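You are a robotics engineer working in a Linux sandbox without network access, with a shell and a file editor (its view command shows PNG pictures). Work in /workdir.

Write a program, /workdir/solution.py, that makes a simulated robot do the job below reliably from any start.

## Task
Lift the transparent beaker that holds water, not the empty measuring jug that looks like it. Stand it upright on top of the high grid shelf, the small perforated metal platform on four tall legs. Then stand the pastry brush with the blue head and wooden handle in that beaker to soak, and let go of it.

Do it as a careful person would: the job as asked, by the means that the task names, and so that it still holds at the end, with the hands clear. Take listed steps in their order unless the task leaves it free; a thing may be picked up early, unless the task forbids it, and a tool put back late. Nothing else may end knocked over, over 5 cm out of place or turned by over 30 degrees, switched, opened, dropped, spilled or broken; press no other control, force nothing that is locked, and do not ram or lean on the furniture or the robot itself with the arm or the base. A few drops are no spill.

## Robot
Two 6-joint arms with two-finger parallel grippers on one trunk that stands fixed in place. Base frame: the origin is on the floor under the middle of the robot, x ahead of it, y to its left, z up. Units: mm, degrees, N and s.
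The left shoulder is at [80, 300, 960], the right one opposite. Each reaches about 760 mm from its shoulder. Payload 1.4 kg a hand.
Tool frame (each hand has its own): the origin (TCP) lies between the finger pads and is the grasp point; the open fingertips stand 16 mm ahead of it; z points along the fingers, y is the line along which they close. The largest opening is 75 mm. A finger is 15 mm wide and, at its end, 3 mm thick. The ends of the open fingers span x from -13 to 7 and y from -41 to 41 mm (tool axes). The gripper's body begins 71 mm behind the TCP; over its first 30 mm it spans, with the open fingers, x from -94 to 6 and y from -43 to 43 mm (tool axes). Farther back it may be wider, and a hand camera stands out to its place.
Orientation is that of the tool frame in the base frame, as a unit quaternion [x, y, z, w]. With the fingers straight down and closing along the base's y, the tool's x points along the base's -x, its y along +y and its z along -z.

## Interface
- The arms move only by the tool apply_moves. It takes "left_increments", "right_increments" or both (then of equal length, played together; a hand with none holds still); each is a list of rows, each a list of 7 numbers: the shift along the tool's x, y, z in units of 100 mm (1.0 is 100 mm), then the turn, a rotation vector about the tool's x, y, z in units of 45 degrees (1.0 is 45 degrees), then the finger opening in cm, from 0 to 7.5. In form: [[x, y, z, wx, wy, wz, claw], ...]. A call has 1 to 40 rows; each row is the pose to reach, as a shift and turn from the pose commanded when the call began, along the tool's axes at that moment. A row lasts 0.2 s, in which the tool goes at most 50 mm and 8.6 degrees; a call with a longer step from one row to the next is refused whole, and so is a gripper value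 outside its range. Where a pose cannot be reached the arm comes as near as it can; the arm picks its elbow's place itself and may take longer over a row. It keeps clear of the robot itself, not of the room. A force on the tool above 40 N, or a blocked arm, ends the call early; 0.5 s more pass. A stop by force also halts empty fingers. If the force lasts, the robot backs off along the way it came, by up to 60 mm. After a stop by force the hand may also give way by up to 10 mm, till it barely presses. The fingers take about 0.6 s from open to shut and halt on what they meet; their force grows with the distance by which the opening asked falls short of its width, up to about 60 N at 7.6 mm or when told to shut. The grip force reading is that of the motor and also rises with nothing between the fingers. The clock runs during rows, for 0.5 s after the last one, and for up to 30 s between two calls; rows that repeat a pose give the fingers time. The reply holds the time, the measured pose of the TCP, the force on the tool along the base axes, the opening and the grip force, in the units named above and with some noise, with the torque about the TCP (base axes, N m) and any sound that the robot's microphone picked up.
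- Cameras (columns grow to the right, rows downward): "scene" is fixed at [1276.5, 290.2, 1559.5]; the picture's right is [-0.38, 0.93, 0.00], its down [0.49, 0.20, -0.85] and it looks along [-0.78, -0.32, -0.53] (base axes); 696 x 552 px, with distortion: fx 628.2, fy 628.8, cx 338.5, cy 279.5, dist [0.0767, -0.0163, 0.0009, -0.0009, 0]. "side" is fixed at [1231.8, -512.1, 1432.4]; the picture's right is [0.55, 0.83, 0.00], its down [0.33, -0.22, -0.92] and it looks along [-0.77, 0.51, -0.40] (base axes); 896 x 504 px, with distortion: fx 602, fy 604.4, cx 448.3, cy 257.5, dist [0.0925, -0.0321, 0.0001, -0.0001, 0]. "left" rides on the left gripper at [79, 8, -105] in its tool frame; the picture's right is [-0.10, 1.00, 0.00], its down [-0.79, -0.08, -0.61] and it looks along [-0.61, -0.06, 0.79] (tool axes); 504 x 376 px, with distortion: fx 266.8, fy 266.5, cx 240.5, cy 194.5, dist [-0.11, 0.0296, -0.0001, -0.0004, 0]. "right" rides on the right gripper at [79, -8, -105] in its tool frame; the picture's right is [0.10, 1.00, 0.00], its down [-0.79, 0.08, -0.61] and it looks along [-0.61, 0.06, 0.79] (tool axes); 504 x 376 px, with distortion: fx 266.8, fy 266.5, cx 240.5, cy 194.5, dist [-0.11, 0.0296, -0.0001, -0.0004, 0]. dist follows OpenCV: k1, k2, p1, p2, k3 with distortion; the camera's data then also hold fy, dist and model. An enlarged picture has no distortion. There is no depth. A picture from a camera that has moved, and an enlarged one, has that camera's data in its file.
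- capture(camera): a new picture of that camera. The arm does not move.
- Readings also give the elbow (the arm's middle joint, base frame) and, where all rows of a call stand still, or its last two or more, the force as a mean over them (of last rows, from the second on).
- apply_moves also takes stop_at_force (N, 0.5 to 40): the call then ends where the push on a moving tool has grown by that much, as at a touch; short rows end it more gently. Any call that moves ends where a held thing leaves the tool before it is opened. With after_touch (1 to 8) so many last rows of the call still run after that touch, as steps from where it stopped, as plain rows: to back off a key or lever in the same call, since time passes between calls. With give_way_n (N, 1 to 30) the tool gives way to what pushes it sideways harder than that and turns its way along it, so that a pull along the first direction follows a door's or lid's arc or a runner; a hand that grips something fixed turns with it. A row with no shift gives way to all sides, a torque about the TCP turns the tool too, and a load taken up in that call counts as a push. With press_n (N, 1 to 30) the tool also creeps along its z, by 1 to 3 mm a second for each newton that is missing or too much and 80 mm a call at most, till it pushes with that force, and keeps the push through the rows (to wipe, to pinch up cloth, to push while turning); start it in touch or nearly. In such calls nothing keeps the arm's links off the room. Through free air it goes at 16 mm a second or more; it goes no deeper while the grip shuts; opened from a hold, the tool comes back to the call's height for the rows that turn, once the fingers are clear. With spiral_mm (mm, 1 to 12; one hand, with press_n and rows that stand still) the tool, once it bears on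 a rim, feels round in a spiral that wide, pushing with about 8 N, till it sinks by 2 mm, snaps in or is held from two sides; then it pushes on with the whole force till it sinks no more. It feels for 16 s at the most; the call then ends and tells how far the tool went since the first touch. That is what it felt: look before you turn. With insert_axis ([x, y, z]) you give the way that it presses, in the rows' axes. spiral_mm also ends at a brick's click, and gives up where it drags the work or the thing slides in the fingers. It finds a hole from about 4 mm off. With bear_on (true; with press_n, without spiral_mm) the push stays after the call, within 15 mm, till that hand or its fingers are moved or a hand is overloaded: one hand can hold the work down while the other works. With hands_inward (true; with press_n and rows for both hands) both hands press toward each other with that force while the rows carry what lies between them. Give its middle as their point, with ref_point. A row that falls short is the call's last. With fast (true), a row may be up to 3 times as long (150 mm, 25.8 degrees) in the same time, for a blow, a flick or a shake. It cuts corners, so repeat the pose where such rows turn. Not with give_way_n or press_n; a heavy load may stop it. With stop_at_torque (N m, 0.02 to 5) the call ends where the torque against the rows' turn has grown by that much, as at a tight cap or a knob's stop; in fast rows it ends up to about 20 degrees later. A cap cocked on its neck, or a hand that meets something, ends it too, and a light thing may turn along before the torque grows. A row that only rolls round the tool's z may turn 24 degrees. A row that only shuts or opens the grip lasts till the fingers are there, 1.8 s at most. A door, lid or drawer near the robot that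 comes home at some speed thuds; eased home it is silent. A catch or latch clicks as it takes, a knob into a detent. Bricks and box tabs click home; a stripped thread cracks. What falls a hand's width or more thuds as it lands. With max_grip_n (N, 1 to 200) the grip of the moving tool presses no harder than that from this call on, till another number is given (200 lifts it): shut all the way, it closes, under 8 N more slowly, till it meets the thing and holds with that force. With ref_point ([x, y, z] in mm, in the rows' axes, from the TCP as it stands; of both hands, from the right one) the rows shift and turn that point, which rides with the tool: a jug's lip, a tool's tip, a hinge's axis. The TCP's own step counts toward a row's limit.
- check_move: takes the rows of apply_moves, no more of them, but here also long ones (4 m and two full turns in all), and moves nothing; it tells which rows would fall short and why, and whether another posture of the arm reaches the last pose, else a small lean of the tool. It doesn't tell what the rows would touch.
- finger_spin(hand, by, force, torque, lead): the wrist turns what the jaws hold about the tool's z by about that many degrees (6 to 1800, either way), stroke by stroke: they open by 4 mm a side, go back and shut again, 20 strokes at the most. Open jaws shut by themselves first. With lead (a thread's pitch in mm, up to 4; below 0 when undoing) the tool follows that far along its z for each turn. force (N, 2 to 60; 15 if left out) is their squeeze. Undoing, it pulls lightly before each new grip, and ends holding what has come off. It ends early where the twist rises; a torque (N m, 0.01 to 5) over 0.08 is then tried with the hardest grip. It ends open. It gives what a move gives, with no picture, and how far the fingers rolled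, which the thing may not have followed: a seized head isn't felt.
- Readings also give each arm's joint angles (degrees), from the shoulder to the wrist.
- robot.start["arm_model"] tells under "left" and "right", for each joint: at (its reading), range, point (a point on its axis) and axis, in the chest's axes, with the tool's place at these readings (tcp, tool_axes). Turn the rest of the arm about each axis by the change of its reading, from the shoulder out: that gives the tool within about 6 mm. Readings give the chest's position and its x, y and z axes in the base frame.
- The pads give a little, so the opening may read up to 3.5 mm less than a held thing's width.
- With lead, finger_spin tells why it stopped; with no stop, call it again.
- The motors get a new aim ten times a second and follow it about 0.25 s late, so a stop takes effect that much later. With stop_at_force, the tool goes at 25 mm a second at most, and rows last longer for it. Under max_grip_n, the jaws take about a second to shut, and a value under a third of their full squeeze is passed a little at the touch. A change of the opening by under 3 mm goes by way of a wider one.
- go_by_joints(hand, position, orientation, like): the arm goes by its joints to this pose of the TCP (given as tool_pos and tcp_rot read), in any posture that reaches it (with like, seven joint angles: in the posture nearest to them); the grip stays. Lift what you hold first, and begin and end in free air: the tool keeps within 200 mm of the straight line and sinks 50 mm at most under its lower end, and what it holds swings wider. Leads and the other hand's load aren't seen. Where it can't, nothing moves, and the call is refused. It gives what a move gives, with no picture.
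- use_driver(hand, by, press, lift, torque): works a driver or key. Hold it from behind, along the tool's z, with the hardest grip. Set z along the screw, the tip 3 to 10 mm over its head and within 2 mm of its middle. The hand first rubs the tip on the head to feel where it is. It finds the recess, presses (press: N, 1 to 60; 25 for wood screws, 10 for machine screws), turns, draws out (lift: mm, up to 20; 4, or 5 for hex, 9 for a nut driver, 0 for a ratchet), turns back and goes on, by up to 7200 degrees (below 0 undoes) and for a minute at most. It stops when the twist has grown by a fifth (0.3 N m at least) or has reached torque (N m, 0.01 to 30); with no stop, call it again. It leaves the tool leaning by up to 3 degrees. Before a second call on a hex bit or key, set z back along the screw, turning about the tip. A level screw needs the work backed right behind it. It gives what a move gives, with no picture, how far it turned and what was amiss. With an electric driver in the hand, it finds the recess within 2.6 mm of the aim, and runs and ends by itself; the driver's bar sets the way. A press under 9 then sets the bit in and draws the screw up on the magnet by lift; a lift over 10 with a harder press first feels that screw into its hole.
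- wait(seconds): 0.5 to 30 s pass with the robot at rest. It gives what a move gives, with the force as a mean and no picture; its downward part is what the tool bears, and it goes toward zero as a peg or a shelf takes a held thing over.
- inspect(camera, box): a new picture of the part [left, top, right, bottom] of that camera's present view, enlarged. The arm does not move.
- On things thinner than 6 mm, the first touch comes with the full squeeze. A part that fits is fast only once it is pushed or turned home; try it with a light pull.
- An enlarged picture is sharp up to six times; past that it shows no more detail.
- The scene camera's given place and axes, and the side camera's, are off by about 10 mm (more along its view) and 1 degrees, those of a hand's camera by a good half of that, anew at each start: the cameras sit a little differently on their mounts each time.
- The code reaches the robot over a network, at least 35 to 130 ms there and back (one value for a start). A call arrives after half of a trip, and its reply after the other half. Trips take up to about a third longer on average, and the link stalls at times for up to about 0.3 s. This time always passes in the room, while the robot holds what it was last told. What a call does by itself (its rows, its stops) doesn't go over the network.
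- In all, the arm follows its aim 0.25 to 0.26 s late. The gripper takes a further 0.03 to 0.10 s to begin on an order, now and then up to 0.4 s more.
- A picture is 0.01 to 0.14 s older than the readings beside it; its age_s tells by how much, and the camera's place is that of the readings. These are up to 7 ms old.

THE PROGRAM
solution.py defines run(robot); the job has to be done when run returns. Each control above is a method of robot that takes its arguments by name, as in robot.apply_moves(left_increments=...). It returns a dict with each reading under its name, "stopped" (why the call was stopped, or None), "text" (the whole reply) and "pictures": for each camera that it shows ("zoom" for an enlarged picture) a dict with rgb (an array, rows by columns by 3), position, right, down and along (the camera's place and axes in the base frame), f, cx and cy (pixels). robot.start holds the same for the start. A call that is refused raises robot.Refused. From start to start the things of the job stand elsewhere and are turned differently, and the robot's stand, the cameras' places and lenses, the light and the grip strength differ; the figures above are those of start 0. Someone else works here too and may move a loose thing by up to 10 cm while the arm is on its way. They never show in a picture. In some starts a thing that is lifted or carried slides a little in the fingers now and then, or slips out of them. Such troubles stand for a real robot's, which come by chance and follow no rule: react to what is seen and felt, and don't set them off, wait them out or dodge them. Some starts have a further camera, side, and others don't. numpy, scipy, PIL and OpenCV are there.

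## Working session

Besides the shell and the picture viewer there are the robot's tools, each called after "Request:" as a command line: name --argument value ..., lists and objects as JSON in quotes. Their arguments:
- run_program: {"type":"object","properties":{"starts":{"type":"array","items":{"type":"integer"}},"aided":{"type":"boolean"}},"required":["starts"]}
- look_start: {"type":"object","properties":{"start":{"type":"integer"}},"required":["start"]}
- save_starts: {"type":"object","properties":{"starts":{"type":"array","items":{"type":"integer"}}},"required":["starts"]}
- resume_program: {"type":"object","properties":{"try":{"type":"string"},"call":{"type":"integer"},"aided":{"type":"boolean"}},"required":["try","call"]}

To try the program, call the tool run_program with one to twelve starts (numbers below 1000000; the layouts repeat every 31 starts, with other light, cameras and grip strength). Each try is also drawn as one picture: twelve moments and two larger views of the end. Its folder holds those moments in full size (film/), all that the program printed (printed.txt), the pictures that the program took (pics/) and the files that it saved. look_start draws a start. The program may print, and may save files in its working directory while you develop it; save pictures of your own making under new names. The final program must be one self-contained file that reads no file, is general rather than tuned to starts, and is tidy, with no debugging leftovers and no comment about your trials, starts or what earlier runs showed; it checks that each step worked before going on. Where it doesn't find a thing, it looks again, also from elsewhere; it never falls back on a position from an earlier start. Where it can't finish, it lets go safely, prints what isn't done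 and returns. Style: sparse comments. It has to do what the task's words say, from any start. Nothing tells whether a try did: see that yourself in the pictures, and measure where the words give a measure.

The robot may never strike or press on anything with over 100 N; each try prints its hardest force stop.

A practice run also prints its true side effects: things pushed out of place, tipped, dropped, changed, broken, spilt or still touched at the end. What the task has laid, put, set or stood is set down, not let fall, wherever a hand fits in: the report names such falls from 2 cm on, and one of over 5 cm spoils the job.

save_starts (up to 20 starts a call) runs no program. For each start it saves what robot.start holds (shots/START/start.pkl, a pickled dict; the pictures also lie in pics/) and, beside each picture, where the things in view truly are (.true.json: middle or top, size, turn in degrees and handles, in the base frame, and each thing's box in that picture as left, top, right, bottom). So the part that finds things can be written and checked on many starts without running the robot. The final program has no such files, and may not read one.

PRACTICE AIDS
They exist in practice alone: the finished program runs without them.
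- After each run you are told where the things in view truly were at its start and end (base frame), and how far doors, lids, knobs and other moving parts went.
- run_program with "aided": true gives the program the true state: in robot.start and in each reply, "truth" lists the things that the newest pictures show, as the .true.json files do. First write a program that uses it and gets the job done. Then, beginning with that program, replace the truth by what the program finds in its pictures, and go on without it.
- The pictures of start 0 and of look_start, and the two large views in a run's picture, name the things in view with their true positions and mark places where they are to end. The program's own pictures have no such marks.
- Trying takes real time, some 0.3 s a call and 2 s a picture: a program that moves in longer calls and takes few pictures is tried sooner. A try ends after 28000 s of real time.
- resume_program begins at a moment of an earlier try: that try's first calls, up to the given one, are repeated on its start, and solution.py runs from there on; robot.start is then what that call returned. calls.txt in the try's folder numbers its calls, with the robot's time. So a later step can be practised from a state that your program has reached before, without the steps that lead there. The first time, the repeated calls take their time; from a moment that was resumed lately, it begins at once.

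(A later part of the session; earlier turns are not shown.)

```bash
cd /workdir; cat > summ.py <<'E'
import json,glob,pickle,os
for s in sorted(map(int,os.listdir('shots'))):
    st=pickle.load(open(f'shots/{s}/start.pkl','rb'))
    print('==',s,list(st['pictures']), st['left_tool_pos'], st['right_tool_pos'], st['chest position'], st['pictures']['scene']['position'], st['pictures']['scene']['rgb'].shape)
    seen={}
    for f in glob.glob(f'shots/{s}/pics/*.true.json'):
        d=json.load(open(f))
        for t in (d if isinstance(d,list) else d.get('things',d)):
            seen[t['name']]=t
    for n,t in seen.items(): print('   ',{k:v for k,v in t.items() if k!='box'})
E
python3 summ.py | head -150
```

```text
== 0 ['scene', 'right', 'left', 'side'] [397.9, 299.3, 885.8] [399.0, -300.8, 884.5] [-0.0, -0.1, 960.0] [1276.5  290.2 1559.5] (552, 696, 3)
    {'name': 'transparent beaker', 'centre': [770.0, -71.0, 928.0], 'size': [169.0, 113.0, 110.0], 'yaw': -4.0, 'tilt': 0, 'foot_top_z': [873.0, 983.0], 'handles': [[697.0, -65.0, 941.0]]}
    {'name': 'high grid shelf', 'top': [631.0, -252.0, 1041.0], 'size': [152.0, 152.0], 'yaw': 0.0}
    {'name': 'pastry brush', 'centre': [568.0, -30.0, 866.0], 'size': [206.0, 36.0, 11.0], 'yaw': -98.0, 'tilt': 0, 'foot_top_z': [860.0, 871.0], 'handles': [[573.0, 8.0, 865.0]]}
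    {'name': 'measuring cup', 'centre': [757.0, 296.0, 877.0], 'size': [151.0, 83.0, 35.0], 'yaw': 0.0, 'tilt': 0, 'foot_top_z': [860.0, 895.0]}
    {'name': 'wax paper box lid', 'centre': [772.0, 520.0, 919.0], 'handles': [[779.0, 499.0, 906.0]], 'moves': 'turns', 'axis': [-0.95, -0.32, 0.0], 'pivot': [760.0, 556.0, 913.0], 'now': 18.6, 'shut_open': [0.0, 130.0]}
    {'name': 'wax paper box', 'centre': [769.0, 532.0, 886.0], 'size': [322.0, 52.0, 52.0], 'yaw': 18.0, 'tilt': 0, 'foot_top_z': [860.0, 912.0]}
    {'name': 'wax paper roll', 'centre': [768.0, 534.0, 883.0], 'size': [302.0, 38.0, 38.0], 'yaw': 18.0, 'tilt': 7, 'foot_top_z': [862.0, 904.0]}
== 1 ['scene', 'right', 'left', 'side'] [395.9, 299.2, 887.7] [305.9, -298.4, 884.5] [0.1, -0.0, 960.0] [1087.5  107.8 1772. ] (552, 696, 3)
    {'name': 'transparent beaker', 'centre': [694.0, -86.0, 928.0], 'size': [169.0, 113.0, 110.0], 'yaw': 173.0, 'tilt': 0, 'foot_top_z': [873.0, 983.0], 'handles': [[767.0, -94.0, 941.0]]}
    {'name': 'high grid shelf', 'top': [581.0, -252.0, 1041.0], 'size': [152.0, 152.0], 'yaw': 0.0}
    {'name': 'pastry brush', 'centre': [518.0, 99.0, 866.0], 'size': [206.0, 36.0, 11.0], 'yaw': -79.0, 'tilt': 0, 'foot_top_z': [860.0, 871.0], 'handles': [[511.0, 137.0, 865.0]]}
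    {'name': 'beaker', 'top': [681.0, -84.0, 877.0], 'size': [60.0, 60.0], 'yaw': 173.0}
    {'name': 'measuring cup', 'centre': [778.0, 113.0, 882.0], 'size': [137.0, 61.0, 37.0], 'yaw': 63.0, 'tilt': 0, 'foot_top_z': [864.0, 901.0]}
    {'name': 'wax paper box lid', 'centre': [722.0, 520.0, 919.0], 'handles': [[729.0, 499.0, 906.0]], 'moves': 'turns', 'axis': [-0.95, -0.32, 0.0], 'pivot': [710.0, 556.0, 913.0], 'now': 18.6, 'shut_open': [0.0, 130.0]}
    {'name': 'wax paper box', 'centre': [719.0, 532.0, 886.0], 'size': [322.0, 52.0, 52.0], 'yaw': 18.0, 'tilt': 0, 'foot_top_z': [860.0, 912.0]}
    {'name': 'wax paper roll', 'centre': [718.0, 534.0, 883.0], 'size': [302.0, 38.0, 38.0], 'yaw': 18.0, 'tilt': 7, 'foot_top_z': [862.0, 904.0]}
== 2 ['scene', 'right', 'left', 'side'] [398.1, 300.1, 884.7] [397.1, -299.4, 884.3] [-0.0, -0.1, 960.1] [ 264.6 -497.5 1770.2] (552, 696, 3)
    {'name': 'transparent beaker', 'centre': [775.0, -71.0, 928.0], 'size': [169.0, 113.0, 110.0], 'yaw': 91.0, 'tilt': 0, 'foot_top_z': [873.0, 983.0], 'handles': [[777.0, -144.0, 941.0]]}
    {'name': 'high grid shelf', 'top': [631.0, -252.0, 1041.0], 'size': [152.0, 152.0], 'yaw': 0.0}
    {'name': 'pastry brush', 'centre': [620.0, 103.0, 866.0], 'size': [206.0, 36.0, 11.0], 'yaw': -104.0, 'tilt': 0, 'foot_top_z': [860.0, 871.0], 'handles': [[629.0, 141.0, 865.0]]}
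    {'name': 'beaker', 'top': [775.0, -58.0, 877.0], 'size': [60.0, 60.0], 'yaw': 91.0}
    {'name': 'measuring cup', 'centre': [757.0, 296.0, 877.0], 'size': [151.0, 83.0, 35.0], 'yaw': 0.0, 'tilt': 0, 'foot_top_z': [860.0, 895.0]}
    {'name': 'wax paper box lid', 'centre': [772.0, 520.0, 919.0], 'handles': [[779.0, 499.0, 906.0]], 'moves': 'turns', 'axis': [-0.95, -0.32, 0.0], 'pivot': [760.0, 556.0, 913.0], 'now': 18.6, 'shut_open': [0.0, 130.0]}
    {'name': 'wax paper box', 'centre': [769.0, 532.0, 886.0], 'size': [322.0, 52.0, 52.0], 'yaw': 18.0, 'tilt': 0, 'foot_top_z': [860.0, 912.0]}
    {'name': 'wax paper roll', 'centre': [768.0, 534.0, 883.0], 'size': [302.0, 38.0, 38.0], 'yaw': 18.0, 'tilt': 7, 'foot_top_z': [862.0, 904.0]}
== 3 ['scene', 'right', 'left', 'side'] [396.7, 300.5, 885.0] [398.2, -299.7, 884.6] [-0.1, -0.0, 960.0] [1135.7  406.8 2055.1] (552, 696, 3)
    {'name': 'transparent beaker', 'centre': [675.0, 23.0, 928.0], 'size': [169.0, 113.0, 110.0], 'yaw': -100.0, 'tilt': 0, 'foot_top_z': [873.0, 983.0], 'handles': [[689.0, 95.0, 941.0]]}
    {'name': 'high grid shelf', 'top': [581.0, -152.0, 1041.0], 'size': [152.0, 152.0], 'yaw': 0.0}
    {'name': 'pastry brush', 'centre': [553.0, 108.0, 866.0], 'size': [206.0, 36.0, 11.0], 'yaw': -81.0, 'tilt': 0, 'foot_top_z': [860.0, 871.0], 'handles': [[547.0, 146.0, 865.0]]}
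    {'name': 'beaker', 'top': [673.0, 10.0, 877.0], 'size': [60.0, 60.0], 'yaw': -100.0}
    {'name': 'measuring cup', 'centre': [778.0, 213.0, 882.0], 'size': [137.0, 61.0, 37.0], 'yaw': 63.0, 'tilt': 0, 'foot_top_z': [864.0, 901.0]}
== 4 ['scene', 'right', 'left', 'side'] [399.0, 297.2, 885.0] [397.9, -300.7, 884.3] [-0.0, -0.1, 960.0] [1124.6  448.2 1589.7] (552, 696, 3)
    {'name': 'transparent beaker', 'centre': [737.0, -5.0, 928.0], 'size': [169.0, 113.0, 110.0], 'yaw': 0.0, 'tilt': 0, 'foot_top_z': [873.0, 983.0], 'handles': [[663.0, -5.0, 941.0]]}
    {'name': 'high grid shelf', 'top': [631.0, -202.0, 1041.0], 'size': [152.0, 152.0], 'yaw': 0.0}
    {'name': 'pastry brush', 'centre': [576.0, 167.0, 866.0], 'size': [206.0, 36.0, 11.0], 'yaw': 103.0, 'tilt': 0, 'foot_top_z': [860.0, 871.0], 'handles': [[585.0, 129.0, 865.0]]}
    {'name': 'measuring cup', 'centre': [828.0, 163.0, 882.0], 'size': [137.0, 61.0, 37.0], 'yaw': 63.0, 'tilt': 0, 'foot_top_z': [864.0, 901.0]}
== 5 ['scene', 'right', 'left', 'side'] [396.6, 299.1, 885.2] [303.0, -299.5, 884.4] [0.0, 0.0, 960.1] [1160.3  -63.6 1749.8] (552, 696, 3)
    {'name': 'transparent beaker', 'centre': [696.0, -80.0, 928.0], 'size': [169.0, 113.0, 110.0], 'yaw': 47.0, 'tilt': 0, 'foot_top_z': [873.0, 983.0], 'handles': [[646.0, -133.0, 941.0]]}
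    {'name': 'high grid shelf', 'top': [581.0, -252.0, 1041.0], 'size': [152.0, 152.0], 'yaw': 0.0}
    {'name': 'pastry brush', 'centre': [547.0, 101.0, 866.0], 'size': [206.0, 36.0, 11.0], 'yaw': 83.0, 'tilt': 0, 'foot_top_z': [860.0, 871.0], 'handles': [[542.0, 63.0, 865.0]]}
    {'name': 'beaker', 'top': [705.0, -70.0, 877.0], 'size': [60.0, 60.0], 'yaw': 47.0}
    {'name': 'measuring cup', 'centre': [778.0, 113.0, 882.0], 'size': [137.0, 61.0, 37.0], 'yaw': 63.0, 'tilt': 0, 'foot_top_z': [864.0, 901.0]}
    {'name': 'wax paper box lid', 'centre': [722.0, 520.0, 919.0], 'handles': [[729.0, 499.0, 906.0]], 'moves': 'turns', 'axis': [-0.95, -0.32, 0.0], 'pivot': [710.0, 556.0, 913.0], 'now': 18.6, 'shut_open': [0.0, 130.0]}
    {'name': 'wax paper box', 'centre': [719.0, 532.0, 886.0], 'size': [322.0, 52.0, 52.0], 'yaw': 18.0, 'tilt': 0, 'foot_top_z': [860.0, 912.0]}
    {'name': 'wax paper roll', 'centre': [718.0, 534.0, 883.0], 'size': [302.0, 38.0, 38.0], 'yaw': 18.0, 'tilt': 7, 'foot_top_z': [862.0, 904.0]}
== 6 ['scene', 'right', 'left', 'side'] [398.7, 299.8, 885.3] [396.4, -299.5, 884.5] [0.2, 0.2, 960.1] [1108.3 -300.3 1753.6] (552, 696, 3)
    {'name': 'transparent beaker', 'centre': [752.0, -14.0, 928.0], 'size': [169.0, 113.0, 110.0], 'yaw': -26.0, 'tilt': 0, 'foot_top_z': [873.0, 983.0], 'handles': [[686.0, 18.0, 941.0]]}
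    {'name': 'high grid shelf', 'top': [631.0, -202.0, 1041.0], 'size': [152.0, 152.0], 'yaw': 0.0}
    {'name': 'pastry brush', 'centre': [590.0, 22.0, 866.0], 'size': [206.0, 36.0, 11.0], 'yaw': -76.0, 'tilt': 0, 'foot_top_z': [860.0, 871.0], 'handles': [[581.0, 60.0, 865.0]]}
    {'name': 'beaker', 'top': [764.0, -20.0, 877.0], 'size': [60.0, 60.0], 'yaw': -26.0}
    {'name': 'measuring cup', 'centre': [828.0, 163.0, 882.0], 'size': [137.0, 61.0, 37.0], 'yaw': 63.0, 'tilt': 0, 'foot_top_z': [864.0, 901.0]}
== 7 ['scene', 'right', 'left', 'side'] [399.3, 298.3, 884.4] [398.1, -297.3, 884.5] [-0.2, 0.0, 959.9] [ 216.6  607.6 2092.9] (552, 696, 3)
    {'name': 'transparent beaker', 'centre': [690.0, 20.0, 928.0], 'size': [169.0, 113.0, 110.0], 'yaw': -36.0, 'tilt': 0, 'foot_top_z': [873.0, 983.0], 'handles': [[631.0, 63.0, 941.0]]}
    {'name': 'high grid shelf', 'top': [581.0, -152.0, 1041.0], 'size': [152.0, 152.0], 'yaw': 0.0}
    {'name': 'pastry brush', 'centre': [554.0, 94.0, 866.0], 'size': [206.0, 36.0, 11.0], 'yaw': -96.0, 'tilt': 0, 'foot_top_z': [860.0, 871.0], 'handles': [[558.0, 132.0, 865.0]]}
    {'name': 'beaker', 'top': [701.0, 12.0, 877.0], 'size': [60.0, 60.0], 'yaw': -36.0}
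    {'name': 'measuring cup', 'centre': [778.0, 213.0, 882.0], 'size': [137.0, 61.0, 37.0], 'yaw': 63.0, 'tilt': 0, 'foot_top_z': [864.0, 901.0]}
== 8 ['scene', 'right', 'left', 'side'] [395.6, 298.0, 889.1] [397.3, -300.9, 883.9] [0.2, -0.2, 960.0] [ 275.8  531.1 1719.8] (552, 696, 3)
    {'name': 'transparent beaker', 'centre': [733.0, -25.0, 928.0], 'size': [169.0, 113.0, 110.0], 'yaw': 173.0, 'tilt': 0, 'foot_top_z': [873.0, 983.0], 'handles': [[806.0, -33.0, 941.0]]}
    {'name': 'high grid shelf', 'top': [631.0, -202.0, 1041.0], 'size': [152.0, 152.0], 'yaw': 0.0}
    {'name': 'pastry brush', 'centre': [592.0, 96.0, 866.0], 'size': [206.0, 36.0, 11.0], 'yaw': -86.0, 'tilt': 0, 'foot_top_z': [860.0, 871.0], 'handles': [[590.0, 135.0, 865.0]]}
    {'name': 'beaker', 'top': [720.0, -23.0, 877.0], 'size': [60.0, 60.0], 'yaw': 173.0}
    {'name': 'measuring cup', 'centre': [828.0, 163.0, 882.0], 'size': [137.0, 61.0, 37.0], 'yaw': 63.0, 'tilt': 0, 'foot_top_z': [864.0, 901.0]}
== 9 ['scene', 'right', 'left', 'side'] [394.3, 297.1, 889.9] [397.9, -297.6, 884.6] [-0.0, -0.1, 960.1] [1023.7  601.8 1553. ] (552, 696, 3)
    {'name': 'transparent beaker', 'centre': [744.0, 20.0, 928.0], 'size': [169.0, 113.0, 110.0], 'yaw': -143.0, 'tilt': 0, 'foot_top_z': [873.0, 983.0], 'handles': [[802.0, 65.0, 941.0]]}
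    {'name': 'high grid shelf', 'top': [581.0, -152.0, 1041.0], 'size': [152.0, 152.0], 'yaw': 0.0}
    {'name': 'pastry brush', 'centre': [601.0, 216.0, 866.0], 'size': [206.0, 36.0, 11.0], 'yaw': 139.0, 'tilt': 0, 'foot_top_z': [860.0, 871.0], 'handles': [[630.0, 191.0, 865.0]]}
    {'name': 'measuring cup', 'centre': [778.0, 213.0, 882.0], 'size': [137.0, 61.0, 37.0], 'yaw': 63.0, 'tilt': 0, 'foot_top_z': [864.0, 901.0]}
== 10 ['scene', 'right', 'left', 'side'] [397.7, 299.6, 884.8] [306.0, -300.5, 884.4] [0.0, -0.1, 960.2] [ 144.1  529.9 1677.2] (552, 696, 3)
    {'name': 'transparent beaker', 'centre': [692.0, -77.0, 928.0], 'size': [169.0, 113.0, 110.0], 'yaw': -20.0, 'tilt': 0, 'foot_top_z': [873.0, 983.0], 'handles': [[623.0, -52.0, 941.0]]}
    {'name': 'high grid shelf', 'top': [581.0, -252.0, 1041.0], 'size': [152.0, 152.0], 'yaw': 0.0}
    {'name': 'pastry brush', 'centre': [523.0, -32.0, 866.0], 'size': [206.0, 36.0, 11.0], 'yaw': 103.0, 'tilt': 0, 'foot_top_z': [860.0, 871.0], 'handles': [[532.0, -70.0, 865.0]]}
    {'name': 'measuring cup', 'centre': [778.0, 113.0, 882.0], 'size': [137.0, 61.0, 37.0], 'yaw': 63.0, 'tilt': 0, 'foot_top_z': [864.0, 901.0]}
    {'name': 'wax paper box lid', 'centre': [722.0, 520.0, 919.0], 'handles': [[729.0, 499.0, 906.0]], 'moves': 'turns', 'axis': [-0.95, -0.32, 0.0], 'pivot': [710.0, 556.0, 913.0], 'now': 18.6, 'shut_open': [0.0, 130.0]}
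    {'name': 'wax paper box', 'centre': [719.0, 532.0, 886.0], 'size': [322.0, 52.0, 52.0], 'yaw': 18.0, 'tilt': 0, 'foot_top_z': [860.0, 912.0]}
    {'name': 'wax paper roll', 'centre': [718.0, 534.0, 883.0], 'size': [302.0, 38.0, 38.0], 'yaw': 18.0, 'tilt': 7, 'foot_top_z': [862.0, 904.0]}
== 11 ['scene', 'right', 'left', 'side'] [397.8, 297.1, 885.5] [306.0, -300.7, 884.7] [0.1, -0.1, 960.0] [ 195.8 -509.2 1757.6] (552, 696, 3)
    {'name': 'transparent beaker', 'centre': [691.0, -33.0, 928.0], 'size': [169.0, 113.0, 110.0], 'yaw': -25.0, 'tilt': 0, 'foot_top_z': [873.0, 983.0], 'handles': [[625.0, -2.0, 941.0]]}
    {'name': 'high grid shelf', 'top': [581.0, -202.0, 1041.0], 'size': [152.0, 152.0], 'yaw': 0.0}
    {'name': 'pastry brush', 'centre': [591.0, 183.0, 866.0], 'size': [206.0, 36.0, 11.0], 'yaw': -171.0, 'tilt': 0, 'foot_top_z': [860.0, 871.0], 'handles': [[629.0, 189.0, 865.0]]}
    {'name': 'beaker', 'top': [703.0, -39.0, 877.0], 'size': [60.0, 60.0], 'yaw': -25.0}
    {'name': 'measuring cup', 'centre': [778.0, 163.0, 882.0], 'size': [137.0, 61.0, 37.0], 'yaw': 63.0, 'tilt': 0, 'foot_top_z': [864.0, 901.0]}
    {'name': 'wax paper box lid', 'centre': [722.0, 570.0, 919.0], 'handles': [[729.0, 549.0, 906.0]], 'moves': 'turns', 'axis': [-0.95, -0.32, 0.0], 'pivot': [710.0, 606.0, 913.0], 'now': 18.6, 'shut_open': [0.0, 130.0]}
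    {'name': 'wax paper box', 'centre': [719.0, 582.0, 886.0], 'size': [322.0, 52.0, 52.0], 'yaw': 18.0, 'tilt': 0, 'foot_top_z': [860.0, 912.0]}
== 12 ['scene', 'right', 'left', 'side'] [393.1, 300.7, 891.8] [395.4, -300.5, 885.3] [0.1, 0.0, 959.9] [1140.6 -458.6 1528.1] (552, 696, 3)
    {'name': 'transparent beaker', 'centre': [687.0, 45.0, 928.0], 'size': [169.0, 113.0, 110.0], 'yaw': 0.0, 'tilt': 0, 'foot_top_z': [873.0, 983.0], 'handles': [[613.0, 45.0, 941.0]]}
    {'name': 'high grid shelf', 'top': [581.0, -152.0, 1041.0], 'size': [152.0, 152.0], 'yaw': 0.0}
    {'name': 'pastry brush', 'centre': [617.0, 230.0, 866.0], 'size': [206.0, 36.0, 11.0], 'yaw': 75.0, 'tilt': 0, 'foot_top_z': [860.0, 871.0], 'handles': [[607.0, 193.0, 865.0]]}
    {'name': 'beaker', 'top': [700.0, 45.0, 877.0], 'size': [60.0, 60.0], 'yaw': 0.0}
    {'name': 'measuring cup', 'centre': [778.0, 213.0, 882.0], 'size': [137.0, 61.0, 37.0], 'yaw': 63.0, 'tilt': 0, 'foot_top_z': [864.0, 901.0]}
== 13 ['scene', 'right', 'left', 'side'] [396.5, 299.2, 884.7] [304.3, -297.8, 884.3] [0.0, 0.2, 960.2] [1315.9   41.8 2074.6] (552, 696, 3)
    {'name': 'transparent beaker', 'centre': [687.0, -5.0, 928.0], 'size': [169.0, 113.0, 110.0], 'yaw': 0.0, 'tilt': 0, 'foot_top_z': [873.0, 983.0], 'handles': [[613.0, -5.0, 941.0]]}
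    {'name': 'high grid shelf', 'top': [581.0, -202.0, 1041.0], 'size': [152.0, 152.0], 'yaw': 0.0}
    {'name': 'pastry brush', 'centre': [579.0, 176.0, 866.0], 'size': [206.0, 36.0, 11.0], 'yaw': -79.0, 'tilt': 0, 'foot_top_z': [860.0, 871.0], 'handles': [[572.0, 214.0, 865.0]]}
    {'name': 'beaker', 'top': [700.0, -5.0, 877.0], 'size': [60.0, 60.0], 'yaw': 0.0}
    {'name': 'measuring cup', 'centre': [778.0, 163.0, 882.0], 'size': [137.0, 61.0, 37.0], 'yaw': 63.0, 'tilt': 0, 'foot_top_z': [864.0, 901.0]}
    {'name': 'wax paper box lid', 'centre': [722.0, 570.0, 919.0], 'handles': [[729.0, 549.0, 906.0]], 'moves': 'turns', 'axis': [-0.95, -0.32, 0.0], 'pivot': [710.0, 606.0, 913.0], 'now': 18.6, 'shut_open': [0.0, 130.0]}
    {'name': 'wax paper box', 'centre': [719.0, 582.0, 886.0], 'size': [322.0, 52.0, 52.0], 'yaw': 18.0, 'tilt': 0, 'foot_top_z': [860.0, 912.0]}
    {'name': 'wax paper roll', 'centre': [718.0, 584.0, 883.0], 'size': [302.0, 38.0, 38.0], 'yaw': 18.0, 'tilt': 7, 'foot_top_z': [862.0, 904.0]}
== 14 ['scene', 'right', 'left', 'side'] [397.7, 297.9, 885.2] [397.0, -303.0, 884.4] [0.0, -0.1, 959.9] [1307.8   19.  2097.1] (552, 696, 3)
    {'name': 'transparent beaker', 'centre': [737.0, -55.0, 928.0], 'size': [169.0, 113.0, 110.0], 'yaw': 0.0, 'tilt': 0, 'foot_top_z': [873.0, 983.0], 'handles': [[663.0, -55.0, 941.0]]}
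    {'name': 'high grid shelf', 'top': [631.0, -252.0, 1041.0], 'size': [152.0, 152.0], 'yaw': 0.0}
    {'name': 'pastry brush', 'centre': [588.0, -45.0, 866.0], 'size': [206.0, 36.0, 11.0], 'yaw': 87.0, 'tilt': 0, 'foot_top_z': [860.0, 871.0], 'handles': [[586.0, -84.0, 865.0]]}
    {'name': 'beaker', 'top': [750.0, -55.0, 877.0], 'size': [60.0, 60.0], 'yaw': 0.0}
    {'name': 'measuring cup', 'centre': [757.0, 296.0, 877.0], 'size': [151.0, 83.0, 35.0], 'yaw': 0.0, 'tilt': 0, 'foot_top_z': [860.0, 895.0]}
    {'name': 'wax paper box lid', 'centre': [772.0, 520.0, 919.0], 'handles': [[779.0, 499.0, 906.0]], 'moves': 'turns', 'axis': [-0.95, -0.32, 0.0], 'pivot': [760.0, 556.0, 913.0], 'now': 18.6, 'shut_open': [0.0, 130.0]}
    {'name': 'wax paper box', 'centre': [769.0, 532.0, 886.0], 'size': [322.0, 52.0, 52.0], 'yaw': 18.0, 'tilt': 0, 'foot_top_z': [860.0, 912.0]}
    {'name': 'wax paper roll', 'centre': [768.0, 534.0, 883.0], 'size': [302.0, 38.0, 38.0], 'yaw': 18.0, 'tilt': 7, 'foot_top_z': [862.0, 904.0]}
== 15 ['scene', 'right', 'left', 'side'] [398.3, 300.7, 885.9] [307.1, -299.0, 884.4] [-0.1, 0.1, 960.0] [  16.  -506.2 1618.7] (552, 696, 3)
    {'name': 'transparent beaker', 'centre': [700.0, -13.0, 928.0], 'size': [169.0, 113.0, 110.0], 'yaw': -24.0, 'tilt': 0, 'foot_top_z': [873.0, 983.0], 'handles': [[633.0, 17.0, 941.0]]}
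    {'name': 'high grid shelf', 'top': [581.0, -202.0, 1041.0], 'size': [152.0, 152.0], 'yaw': 0.0}
    {'name': 'pastry brush', 'centre': [527.0, 50.0, 866.0], 'size': [206.0, 36.0, 11.0], 'yaw': 98.0, 'tilt': 0, 'foot_top_z': [860.0, 871.0], 'handles': [[532.0, 12.0, 865.0]]}
    {'name': 'measuring cup', 'centre': [778.0, 163.0, 882.0], 'size': [137.0, 61.0, 37.0], 'yaw': 63.0, 'tilt': 0, 'foot_top_z': [864.0, 901.0]}
    {'name': 'wax paper box lid', 'centre': [722.0, 570.0, 919.0], 'handles': [[729.0, 549.0, 906.0]], 'moves': 'turns', 'axis': [-0.95, -0.32, 0.0], 'pivot': [710.0, 606.0, 913.0], 'now': 18.6, 'shut_open': [0.0, 130.0]}
    {'name': 'wax paper box', 'centre': [719.0, 582.0, 886.0], 'size': [322.0, 52.0, 52.0], 'yaw': 18.0, 'tilt': 0, 'foot_top_z': [860.0, 912.0]}
== 16 ['scene', 'right', 'left', 'side'] [396.6, 301.2, 884.2] [306.4, -299.9, 884.3] [-0.0, 0.0, 960.1] [1067.   -71.7 1785.3] (552, 696, 3)
    {'name': 'transparent beaker', 'centre': [706.0, -79.0, 928.0], 'size': [169.0, 113.0, 110.0], 'yaw': -87.0, 'tilt': 0, 'foot_top_z': [873.0, 983.0], 'handles': [[703.0, -6.0, 941.0]]}
    {'name': 'high grid shelf', 'top': [581.0, -252.0, 1041.0], 'size': [152.0, 152.0], 'yaw': 0.0}
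    {'name': 'pastry brush', 'centre': [520.0, 28.0, 866.0], 'size': [206.0, 36.0, 11.0], 'yaw': -90.0, 'tilt': 0, 'foot_top_z': [860.0, 871.0], 'handles': [[520.0, 67.0, 865.0]]}
    {'name': 'beaker', 'top': [707.0, -92.0, 877.0], 'size': [60.0, 60.0], 'yaw': -87.0}
    {'name': 'measuring cup', 'centre': [778.0, 113.0, 882.0], 'size': [137.0, 61.0, 37.0], 'yaw': 63.0, 'tilt': 0, 'foot_top_z': [864.0, 901.0]}
    {'name': 'wax paper box lid', 'centre': [722.0, 520.0, 919.0], 'handles': [[729.0, 499.0, 906.0]], 'moves': 'turns', 'axis': [-0.95, -0.32, 0.0], 'pivot': [710.0, 556.0, 913.0], 'now': 18.6, 'shut_open': [0.0, 130.0]}
    {'name': 'wax paper box', 'centre': [719.0, 532.0, 886.0], 'size': [322.0, 52.0, 52.0], 'yaw': 18.0, 'tilt': 0, 'foot_top_z': [860.0, 912.0]}
    {'name': 'wax paper roll', 'centre': [718.0, 534.0, 883.0], 'size': [302.0, 38.0, 38.0], 'yaw': 18.0, 'tilt': 7, 'foot_top_z': [862.0, 904.0]}
== 17 ['scene', 'right', 'left', 'side'] [396.9, 299.1, 885.6] [305.6, -300.3, 884.1] [0.0, -0.1, 960.0] [ 874.1  650.5 1582.2] (552, 696, 3)
    {'name': 'transparent beaker', 'centre': [687.0, -5.0, 928.0], 'size': [169.0, 113.0, 110.0], 'yaw': 0.0, 'tilt': 0, 'foot_top_z': [873.0, 983.0], 'handles': [[613.0, -5.0, 941.0]]}
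    {'name': 'high grid shelf', 'top': [581.0, -202.0, 1041.0], 'size': [152.0, 152.0], 'yaw': 0.0}
    {'name': 'pastry brush', 'centre': [523.0, 141.0, 866.0], 'size': [206.0, 36.0, 11.0], 'yaw': 94.0, 'tilt': 0, 'foot_top_z': [860.0, 871.0], 'handles': [[526.0, 102.0, 865.0]]}
    {'name': 'beaker', 'top': [700.0, -5.0, 877.0], 'size': [60.0, 60.0], 'yaw': 0.0}
    {'name': 'measuring cup', 'centre': [778.0, 163.0, 882.0], 'size': [137.0, 61.0, 37.0], 'yaw': 63.0, 'tilt': 0, 'foot_top_z': [864.0, 901.0]}
    {'name': 'wax paper box lid', 'centre': [722.0, 570.0, 919.0], 'handles': [[729.0, 549.0, 906.0]], 'moves': 'turns', 'axis': [-0.95, -0.32, 0.0], 'pivot': [710.0, 606.0, 913.0], 'now': 18.6, 'shut_open': [0.0, 130.0]}
    {'name': 'wax paper box', 'centre': [719.0, 582.0, 886.0], 'size': [322.0, 52.0, 52.0], 'yaw': 18.0, 'tilt': 0, 'foot_top_z': [860.0, 912.0]}
    {'name': 'wax paper roll', 'centre': [718.0, 584.0, 883.0], 'size': [302.0, 38.0, 38.0], 'yaw': 18.0, 'tilt': 7, 'foot_top_z': [862.0, 904.0]}
== 18 ['scene', 'right', 'left', 'side'] [399.2, 298.7, 885.7] [397.7, -300.9, 884.3] [-0.0, 0.1, 960.0] [ 209.9  423.8 1768.3] (552, 696, 3)
    {'name': 'transparent beaker', 'centre': [768.0, -27.0, 928.0], 'size': [169.0, 113.0, 110.0], 'yaw': 106.0, 'tilt': 0, 'foot_top_z': [873.0, 983.0], 'handles': [[788.0, -97.0, 941.0]]}
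    {'name': 'high grid shelf', 'top': [631.0, -202.0, 1041.0], 'size': [152.0, 152.0], 'yaw': 0.0}
    {'name': 'pastry brush', 'centre': [598.0, 31.0, 866.0], 'size': [206.0, 36.0, 11.0], 'yaw': 96.0, 'tilt': 0, 'foot_top_z': [860.0, 871.0], 'handles': [[602.0, -7.0, 865.0]]}
    {'name': 'beaker', 'top': [764.0, -14.0, 877.0], 'size': [60.0, 60.0], 'yaw': 106.0}
    {'name': 'measuring cup', 'centre': [828.0, 163.0, 882.0], 'size': [137.0, 61.0, 37.0], 'yaw': 63.0, 'tilt': 0, 'foot_top_z': [864.0, 901.0]}
== 19 ['scene', 'right', 'left', 'side'] [397.9, 297.3, 885.3] [303.4, -299.3, 884.4] [-0.0, 0.1, 960.1] [ 230.9  435.4 1804.1] (552, 696, 3)
    {'name': 'transparent beaker', 'centre': [696.0, -91.0, 928.0], 'size': [169.0, 113.0, 110.0], 'yaw': 1.0, 'tilt': 0, 'foot_top_z': [873.0, 983.0], 'handles': [[623.0, -92.0, 941.0]]}
    {'name': 'high grid shelf', 'top': [581.0, -252.0, 1041.0], 'size': [152.0, 152.0], 'yaw': 0.0}
    {'name': 'pastry brush', 'centre': [565.0, 90.0, 866.0], 'size': [206.0, 36.0, 11.0], 'yaw': -14.0, 'tilt': 0, 'foot_top_z': [860.0, 871.0], 'handles': [[528.0, 99.0, 865.0]]}
    {'name': 'beaker', 'top': [709.0, -91.0, 877.0], 'size': [60.0, 60.0], 'yaw': 1.0}
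    {'name': 'measuring cup', 'centre': [778.0, 113.0, 882.0], 'size': [137.0, 61.0, 37.0], 'yaw': 63.0, 'tilt': 0, 'foot_top_z': [864.0, 901.0]}
    {'name': 'wax paper box lid', 'centre': [722.0, 520.0, 919.0], 'handles': [[729.0, 499.0, 906.0]], 'moves': 'turns', 'axis': [-0.95, -0.32, 0.0], 'pivot': [710.0, 556.0, 913.0], 'now': 18.6, 'shut_open': [0.0, 130.0]}
    {'name': 'wax paper box', 'centre': [719.0, 532.0, 886.0], 'size': [322.0, 52.0, 52.0], 'yaw': 18.0, 'tilt': 0, 'foot_top_z': [860.0, 912.0]}
    {'name': 'wax paper roll', 'centre': [718.0, 534.0, 883.0], 'size': [302.0, 38.0, 38.0], 'yaw': 18.0, 'tilt': 7, 'foot_top_z': [862.0, 904.0]}
```

```bash
cd /workdir; mkdir -p tmp; cat > mont.py <<'E'
import sys,cv2,numpy as np
def mont(files,out,cols=3,w=660,labels=None):
    ims=[]
    for i,f in enumerate(files):
        im=cv2.imread(f) if isinstance(f,str) else f
        im=cv2.resize(im,(w,int(im.shape[0]*w/im.shape[1])),interpolation=cv2.INTER_AREA if im.shape[1]>w else cv2.INTER_CUBIC)
        lab=labels[i] if labels else (f[-40:] if isinstance(f,str) else str(i))
        cv2.putText(im,lab,(4,16),0,0.5,(0,0,0),3);cv2.putText(im,lab,(4,16),0,0.5,(0,255,255),1)
        ims.append(im)
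    h=max(i.shape[0] for i in ims)
    ims=[np.pad(i,((0,h-i.shape[0]),(0,0),(0,0))) for i in ims]
    while len(ims)%cols: ims.append(np.zeros_like(ims[0]))
    cv2.imwrite(out,np.vstack([np.hstack(ims[i:i+cols]) for i in range(0,len(ims),cols)]))
if __name__=='__main__':
    mont(sys.argv[4:],sys.argv[1],int(sys.argv[2]),int(sys.argv[3]))
E
python3 mont.py tmp/a.png 3 660 shots/{1,2,3,4,5,6}/pics/000_scene.png; python3 mont.py tmp/b.png 3 660 shots/{1,2,3,4,5,6,7,8,9}/pics/000_side.png
```

```text
(no output)
```

View /workdir/tmp/a.png

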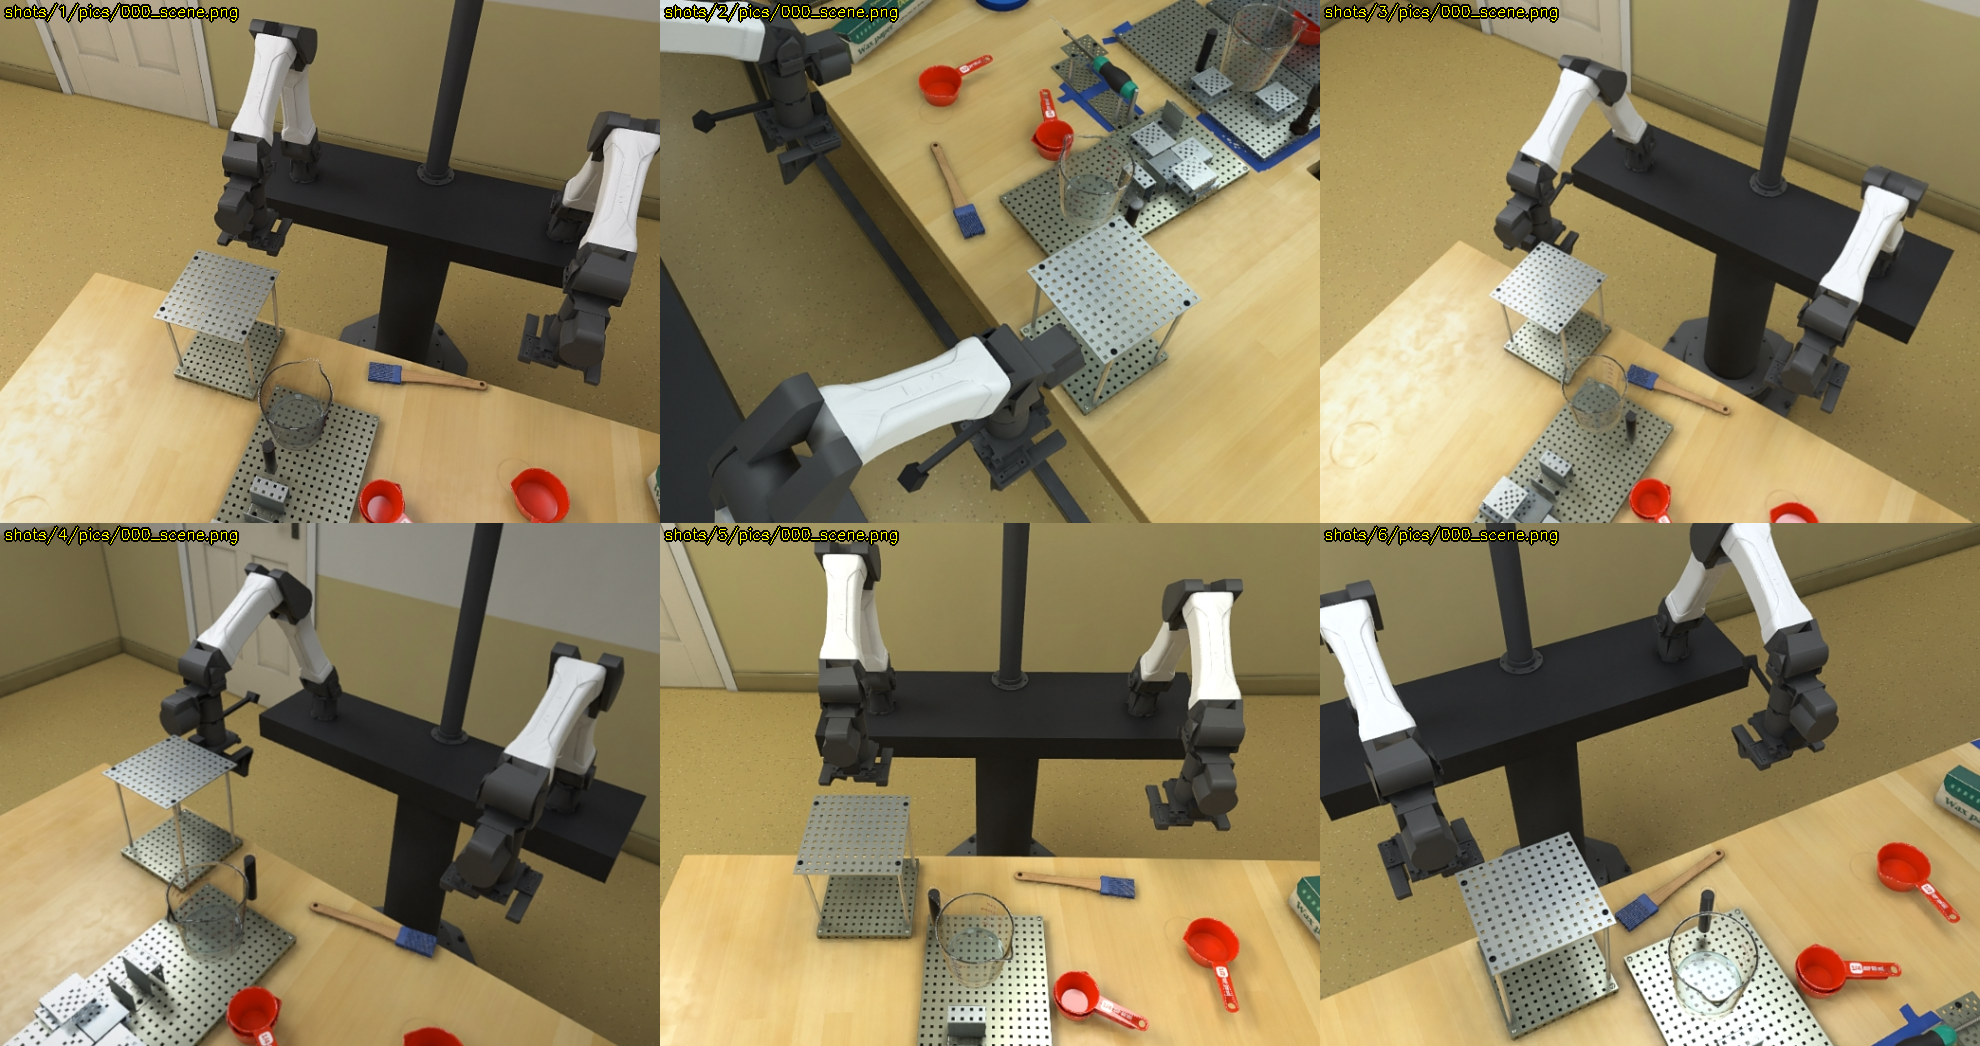

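View /workdir/tmp/b.png

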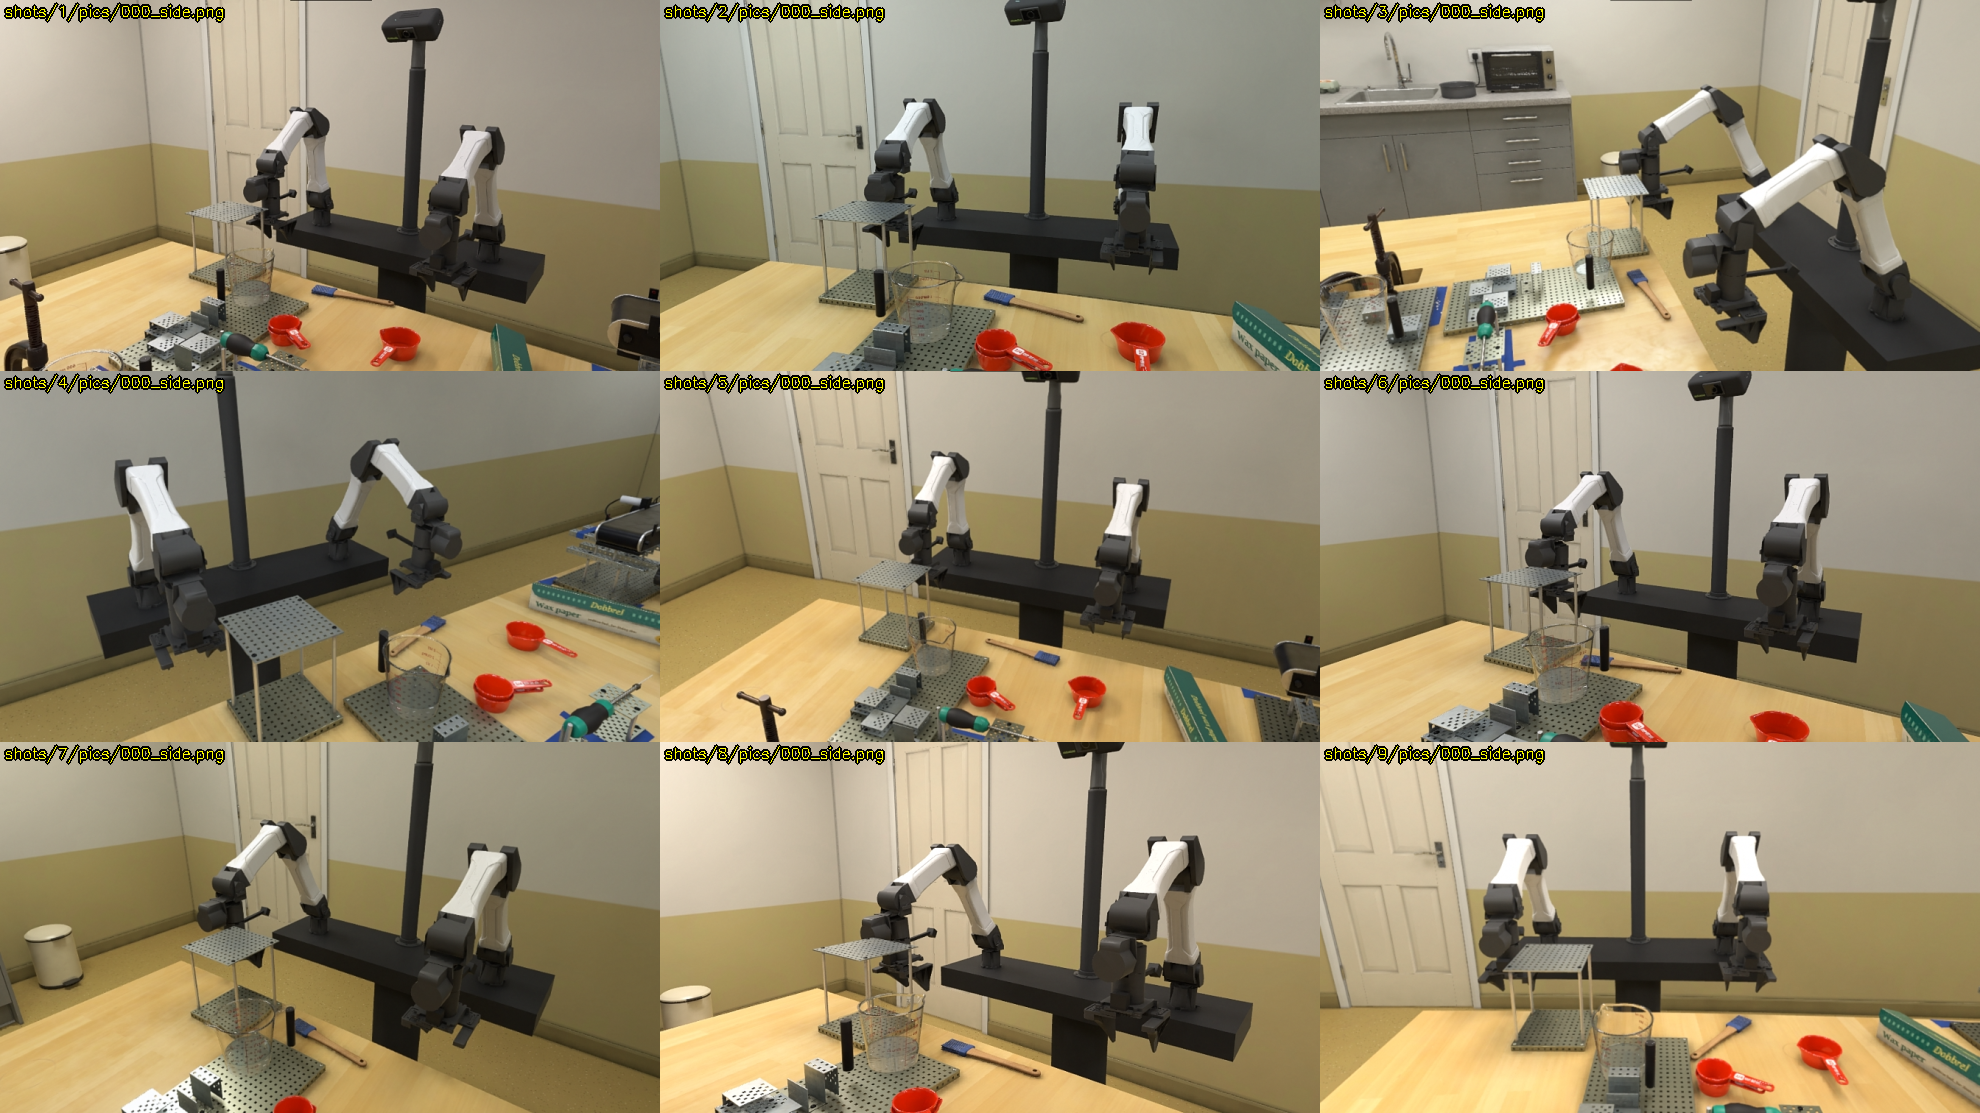

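Request:
save_starts --starts '[20,21,22,23,24,25,26,27,28,29,30]'

```text
shots/20: start.pkl, pics/000_scene.true.json, pics/000_right.true.json, pics/000_left.true.json, pics/000_side.true.json
shots/21: start.pkl, pics/000_scene.true.json, pics/000_right.true.json, pics/000_left.true.json, pics/000_side.true.json
shots/22: start.pkl, pics/000_scene.true.json, pics/000_right.true.json, pics/000_left.true.json, pics/000_side.true.json
shots/23: start.pkl, pics/000_scene.true.json, pics/000_right.true.json, pics/000_left.true.json, pics/000_side.true.json
shots/24: start.pkl, pics/000_scene.true.json, pics/000_right.true.json, pics/000_left.true.json, pics/000_side.true.json
shots/25: start.pkl, pics/000_scene.true.json, pics/000_right.true.json, pics/000_left.true.json, pics/000_side.true.json
shots/26: start.pkl, pics/000_scene.true.json, pics/000_right.true.json, pics/000_left.true.json, pics/000_side.true.json
shots/27: start.pkl, pics/000_scene.true.json, pics/000_right.true.json, pics/000_left.true.json, pics/000_side.true.json
shots/28: start.pkl, pics/000_scene.true.json, pics/000_right.true.json, pics/000_left.true.json, pics/000_side.true.json
shots/29: start.pkl, pics/000_scene.true.json, pics/000_right.true.json, pics/000_left.true.json, pics/000_side.true.json
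shots/30: start.pkl, pics/000_scene.true.json, pics/000_right.true.json, pics/000_left.true.json, pics/000_side.true.json
```

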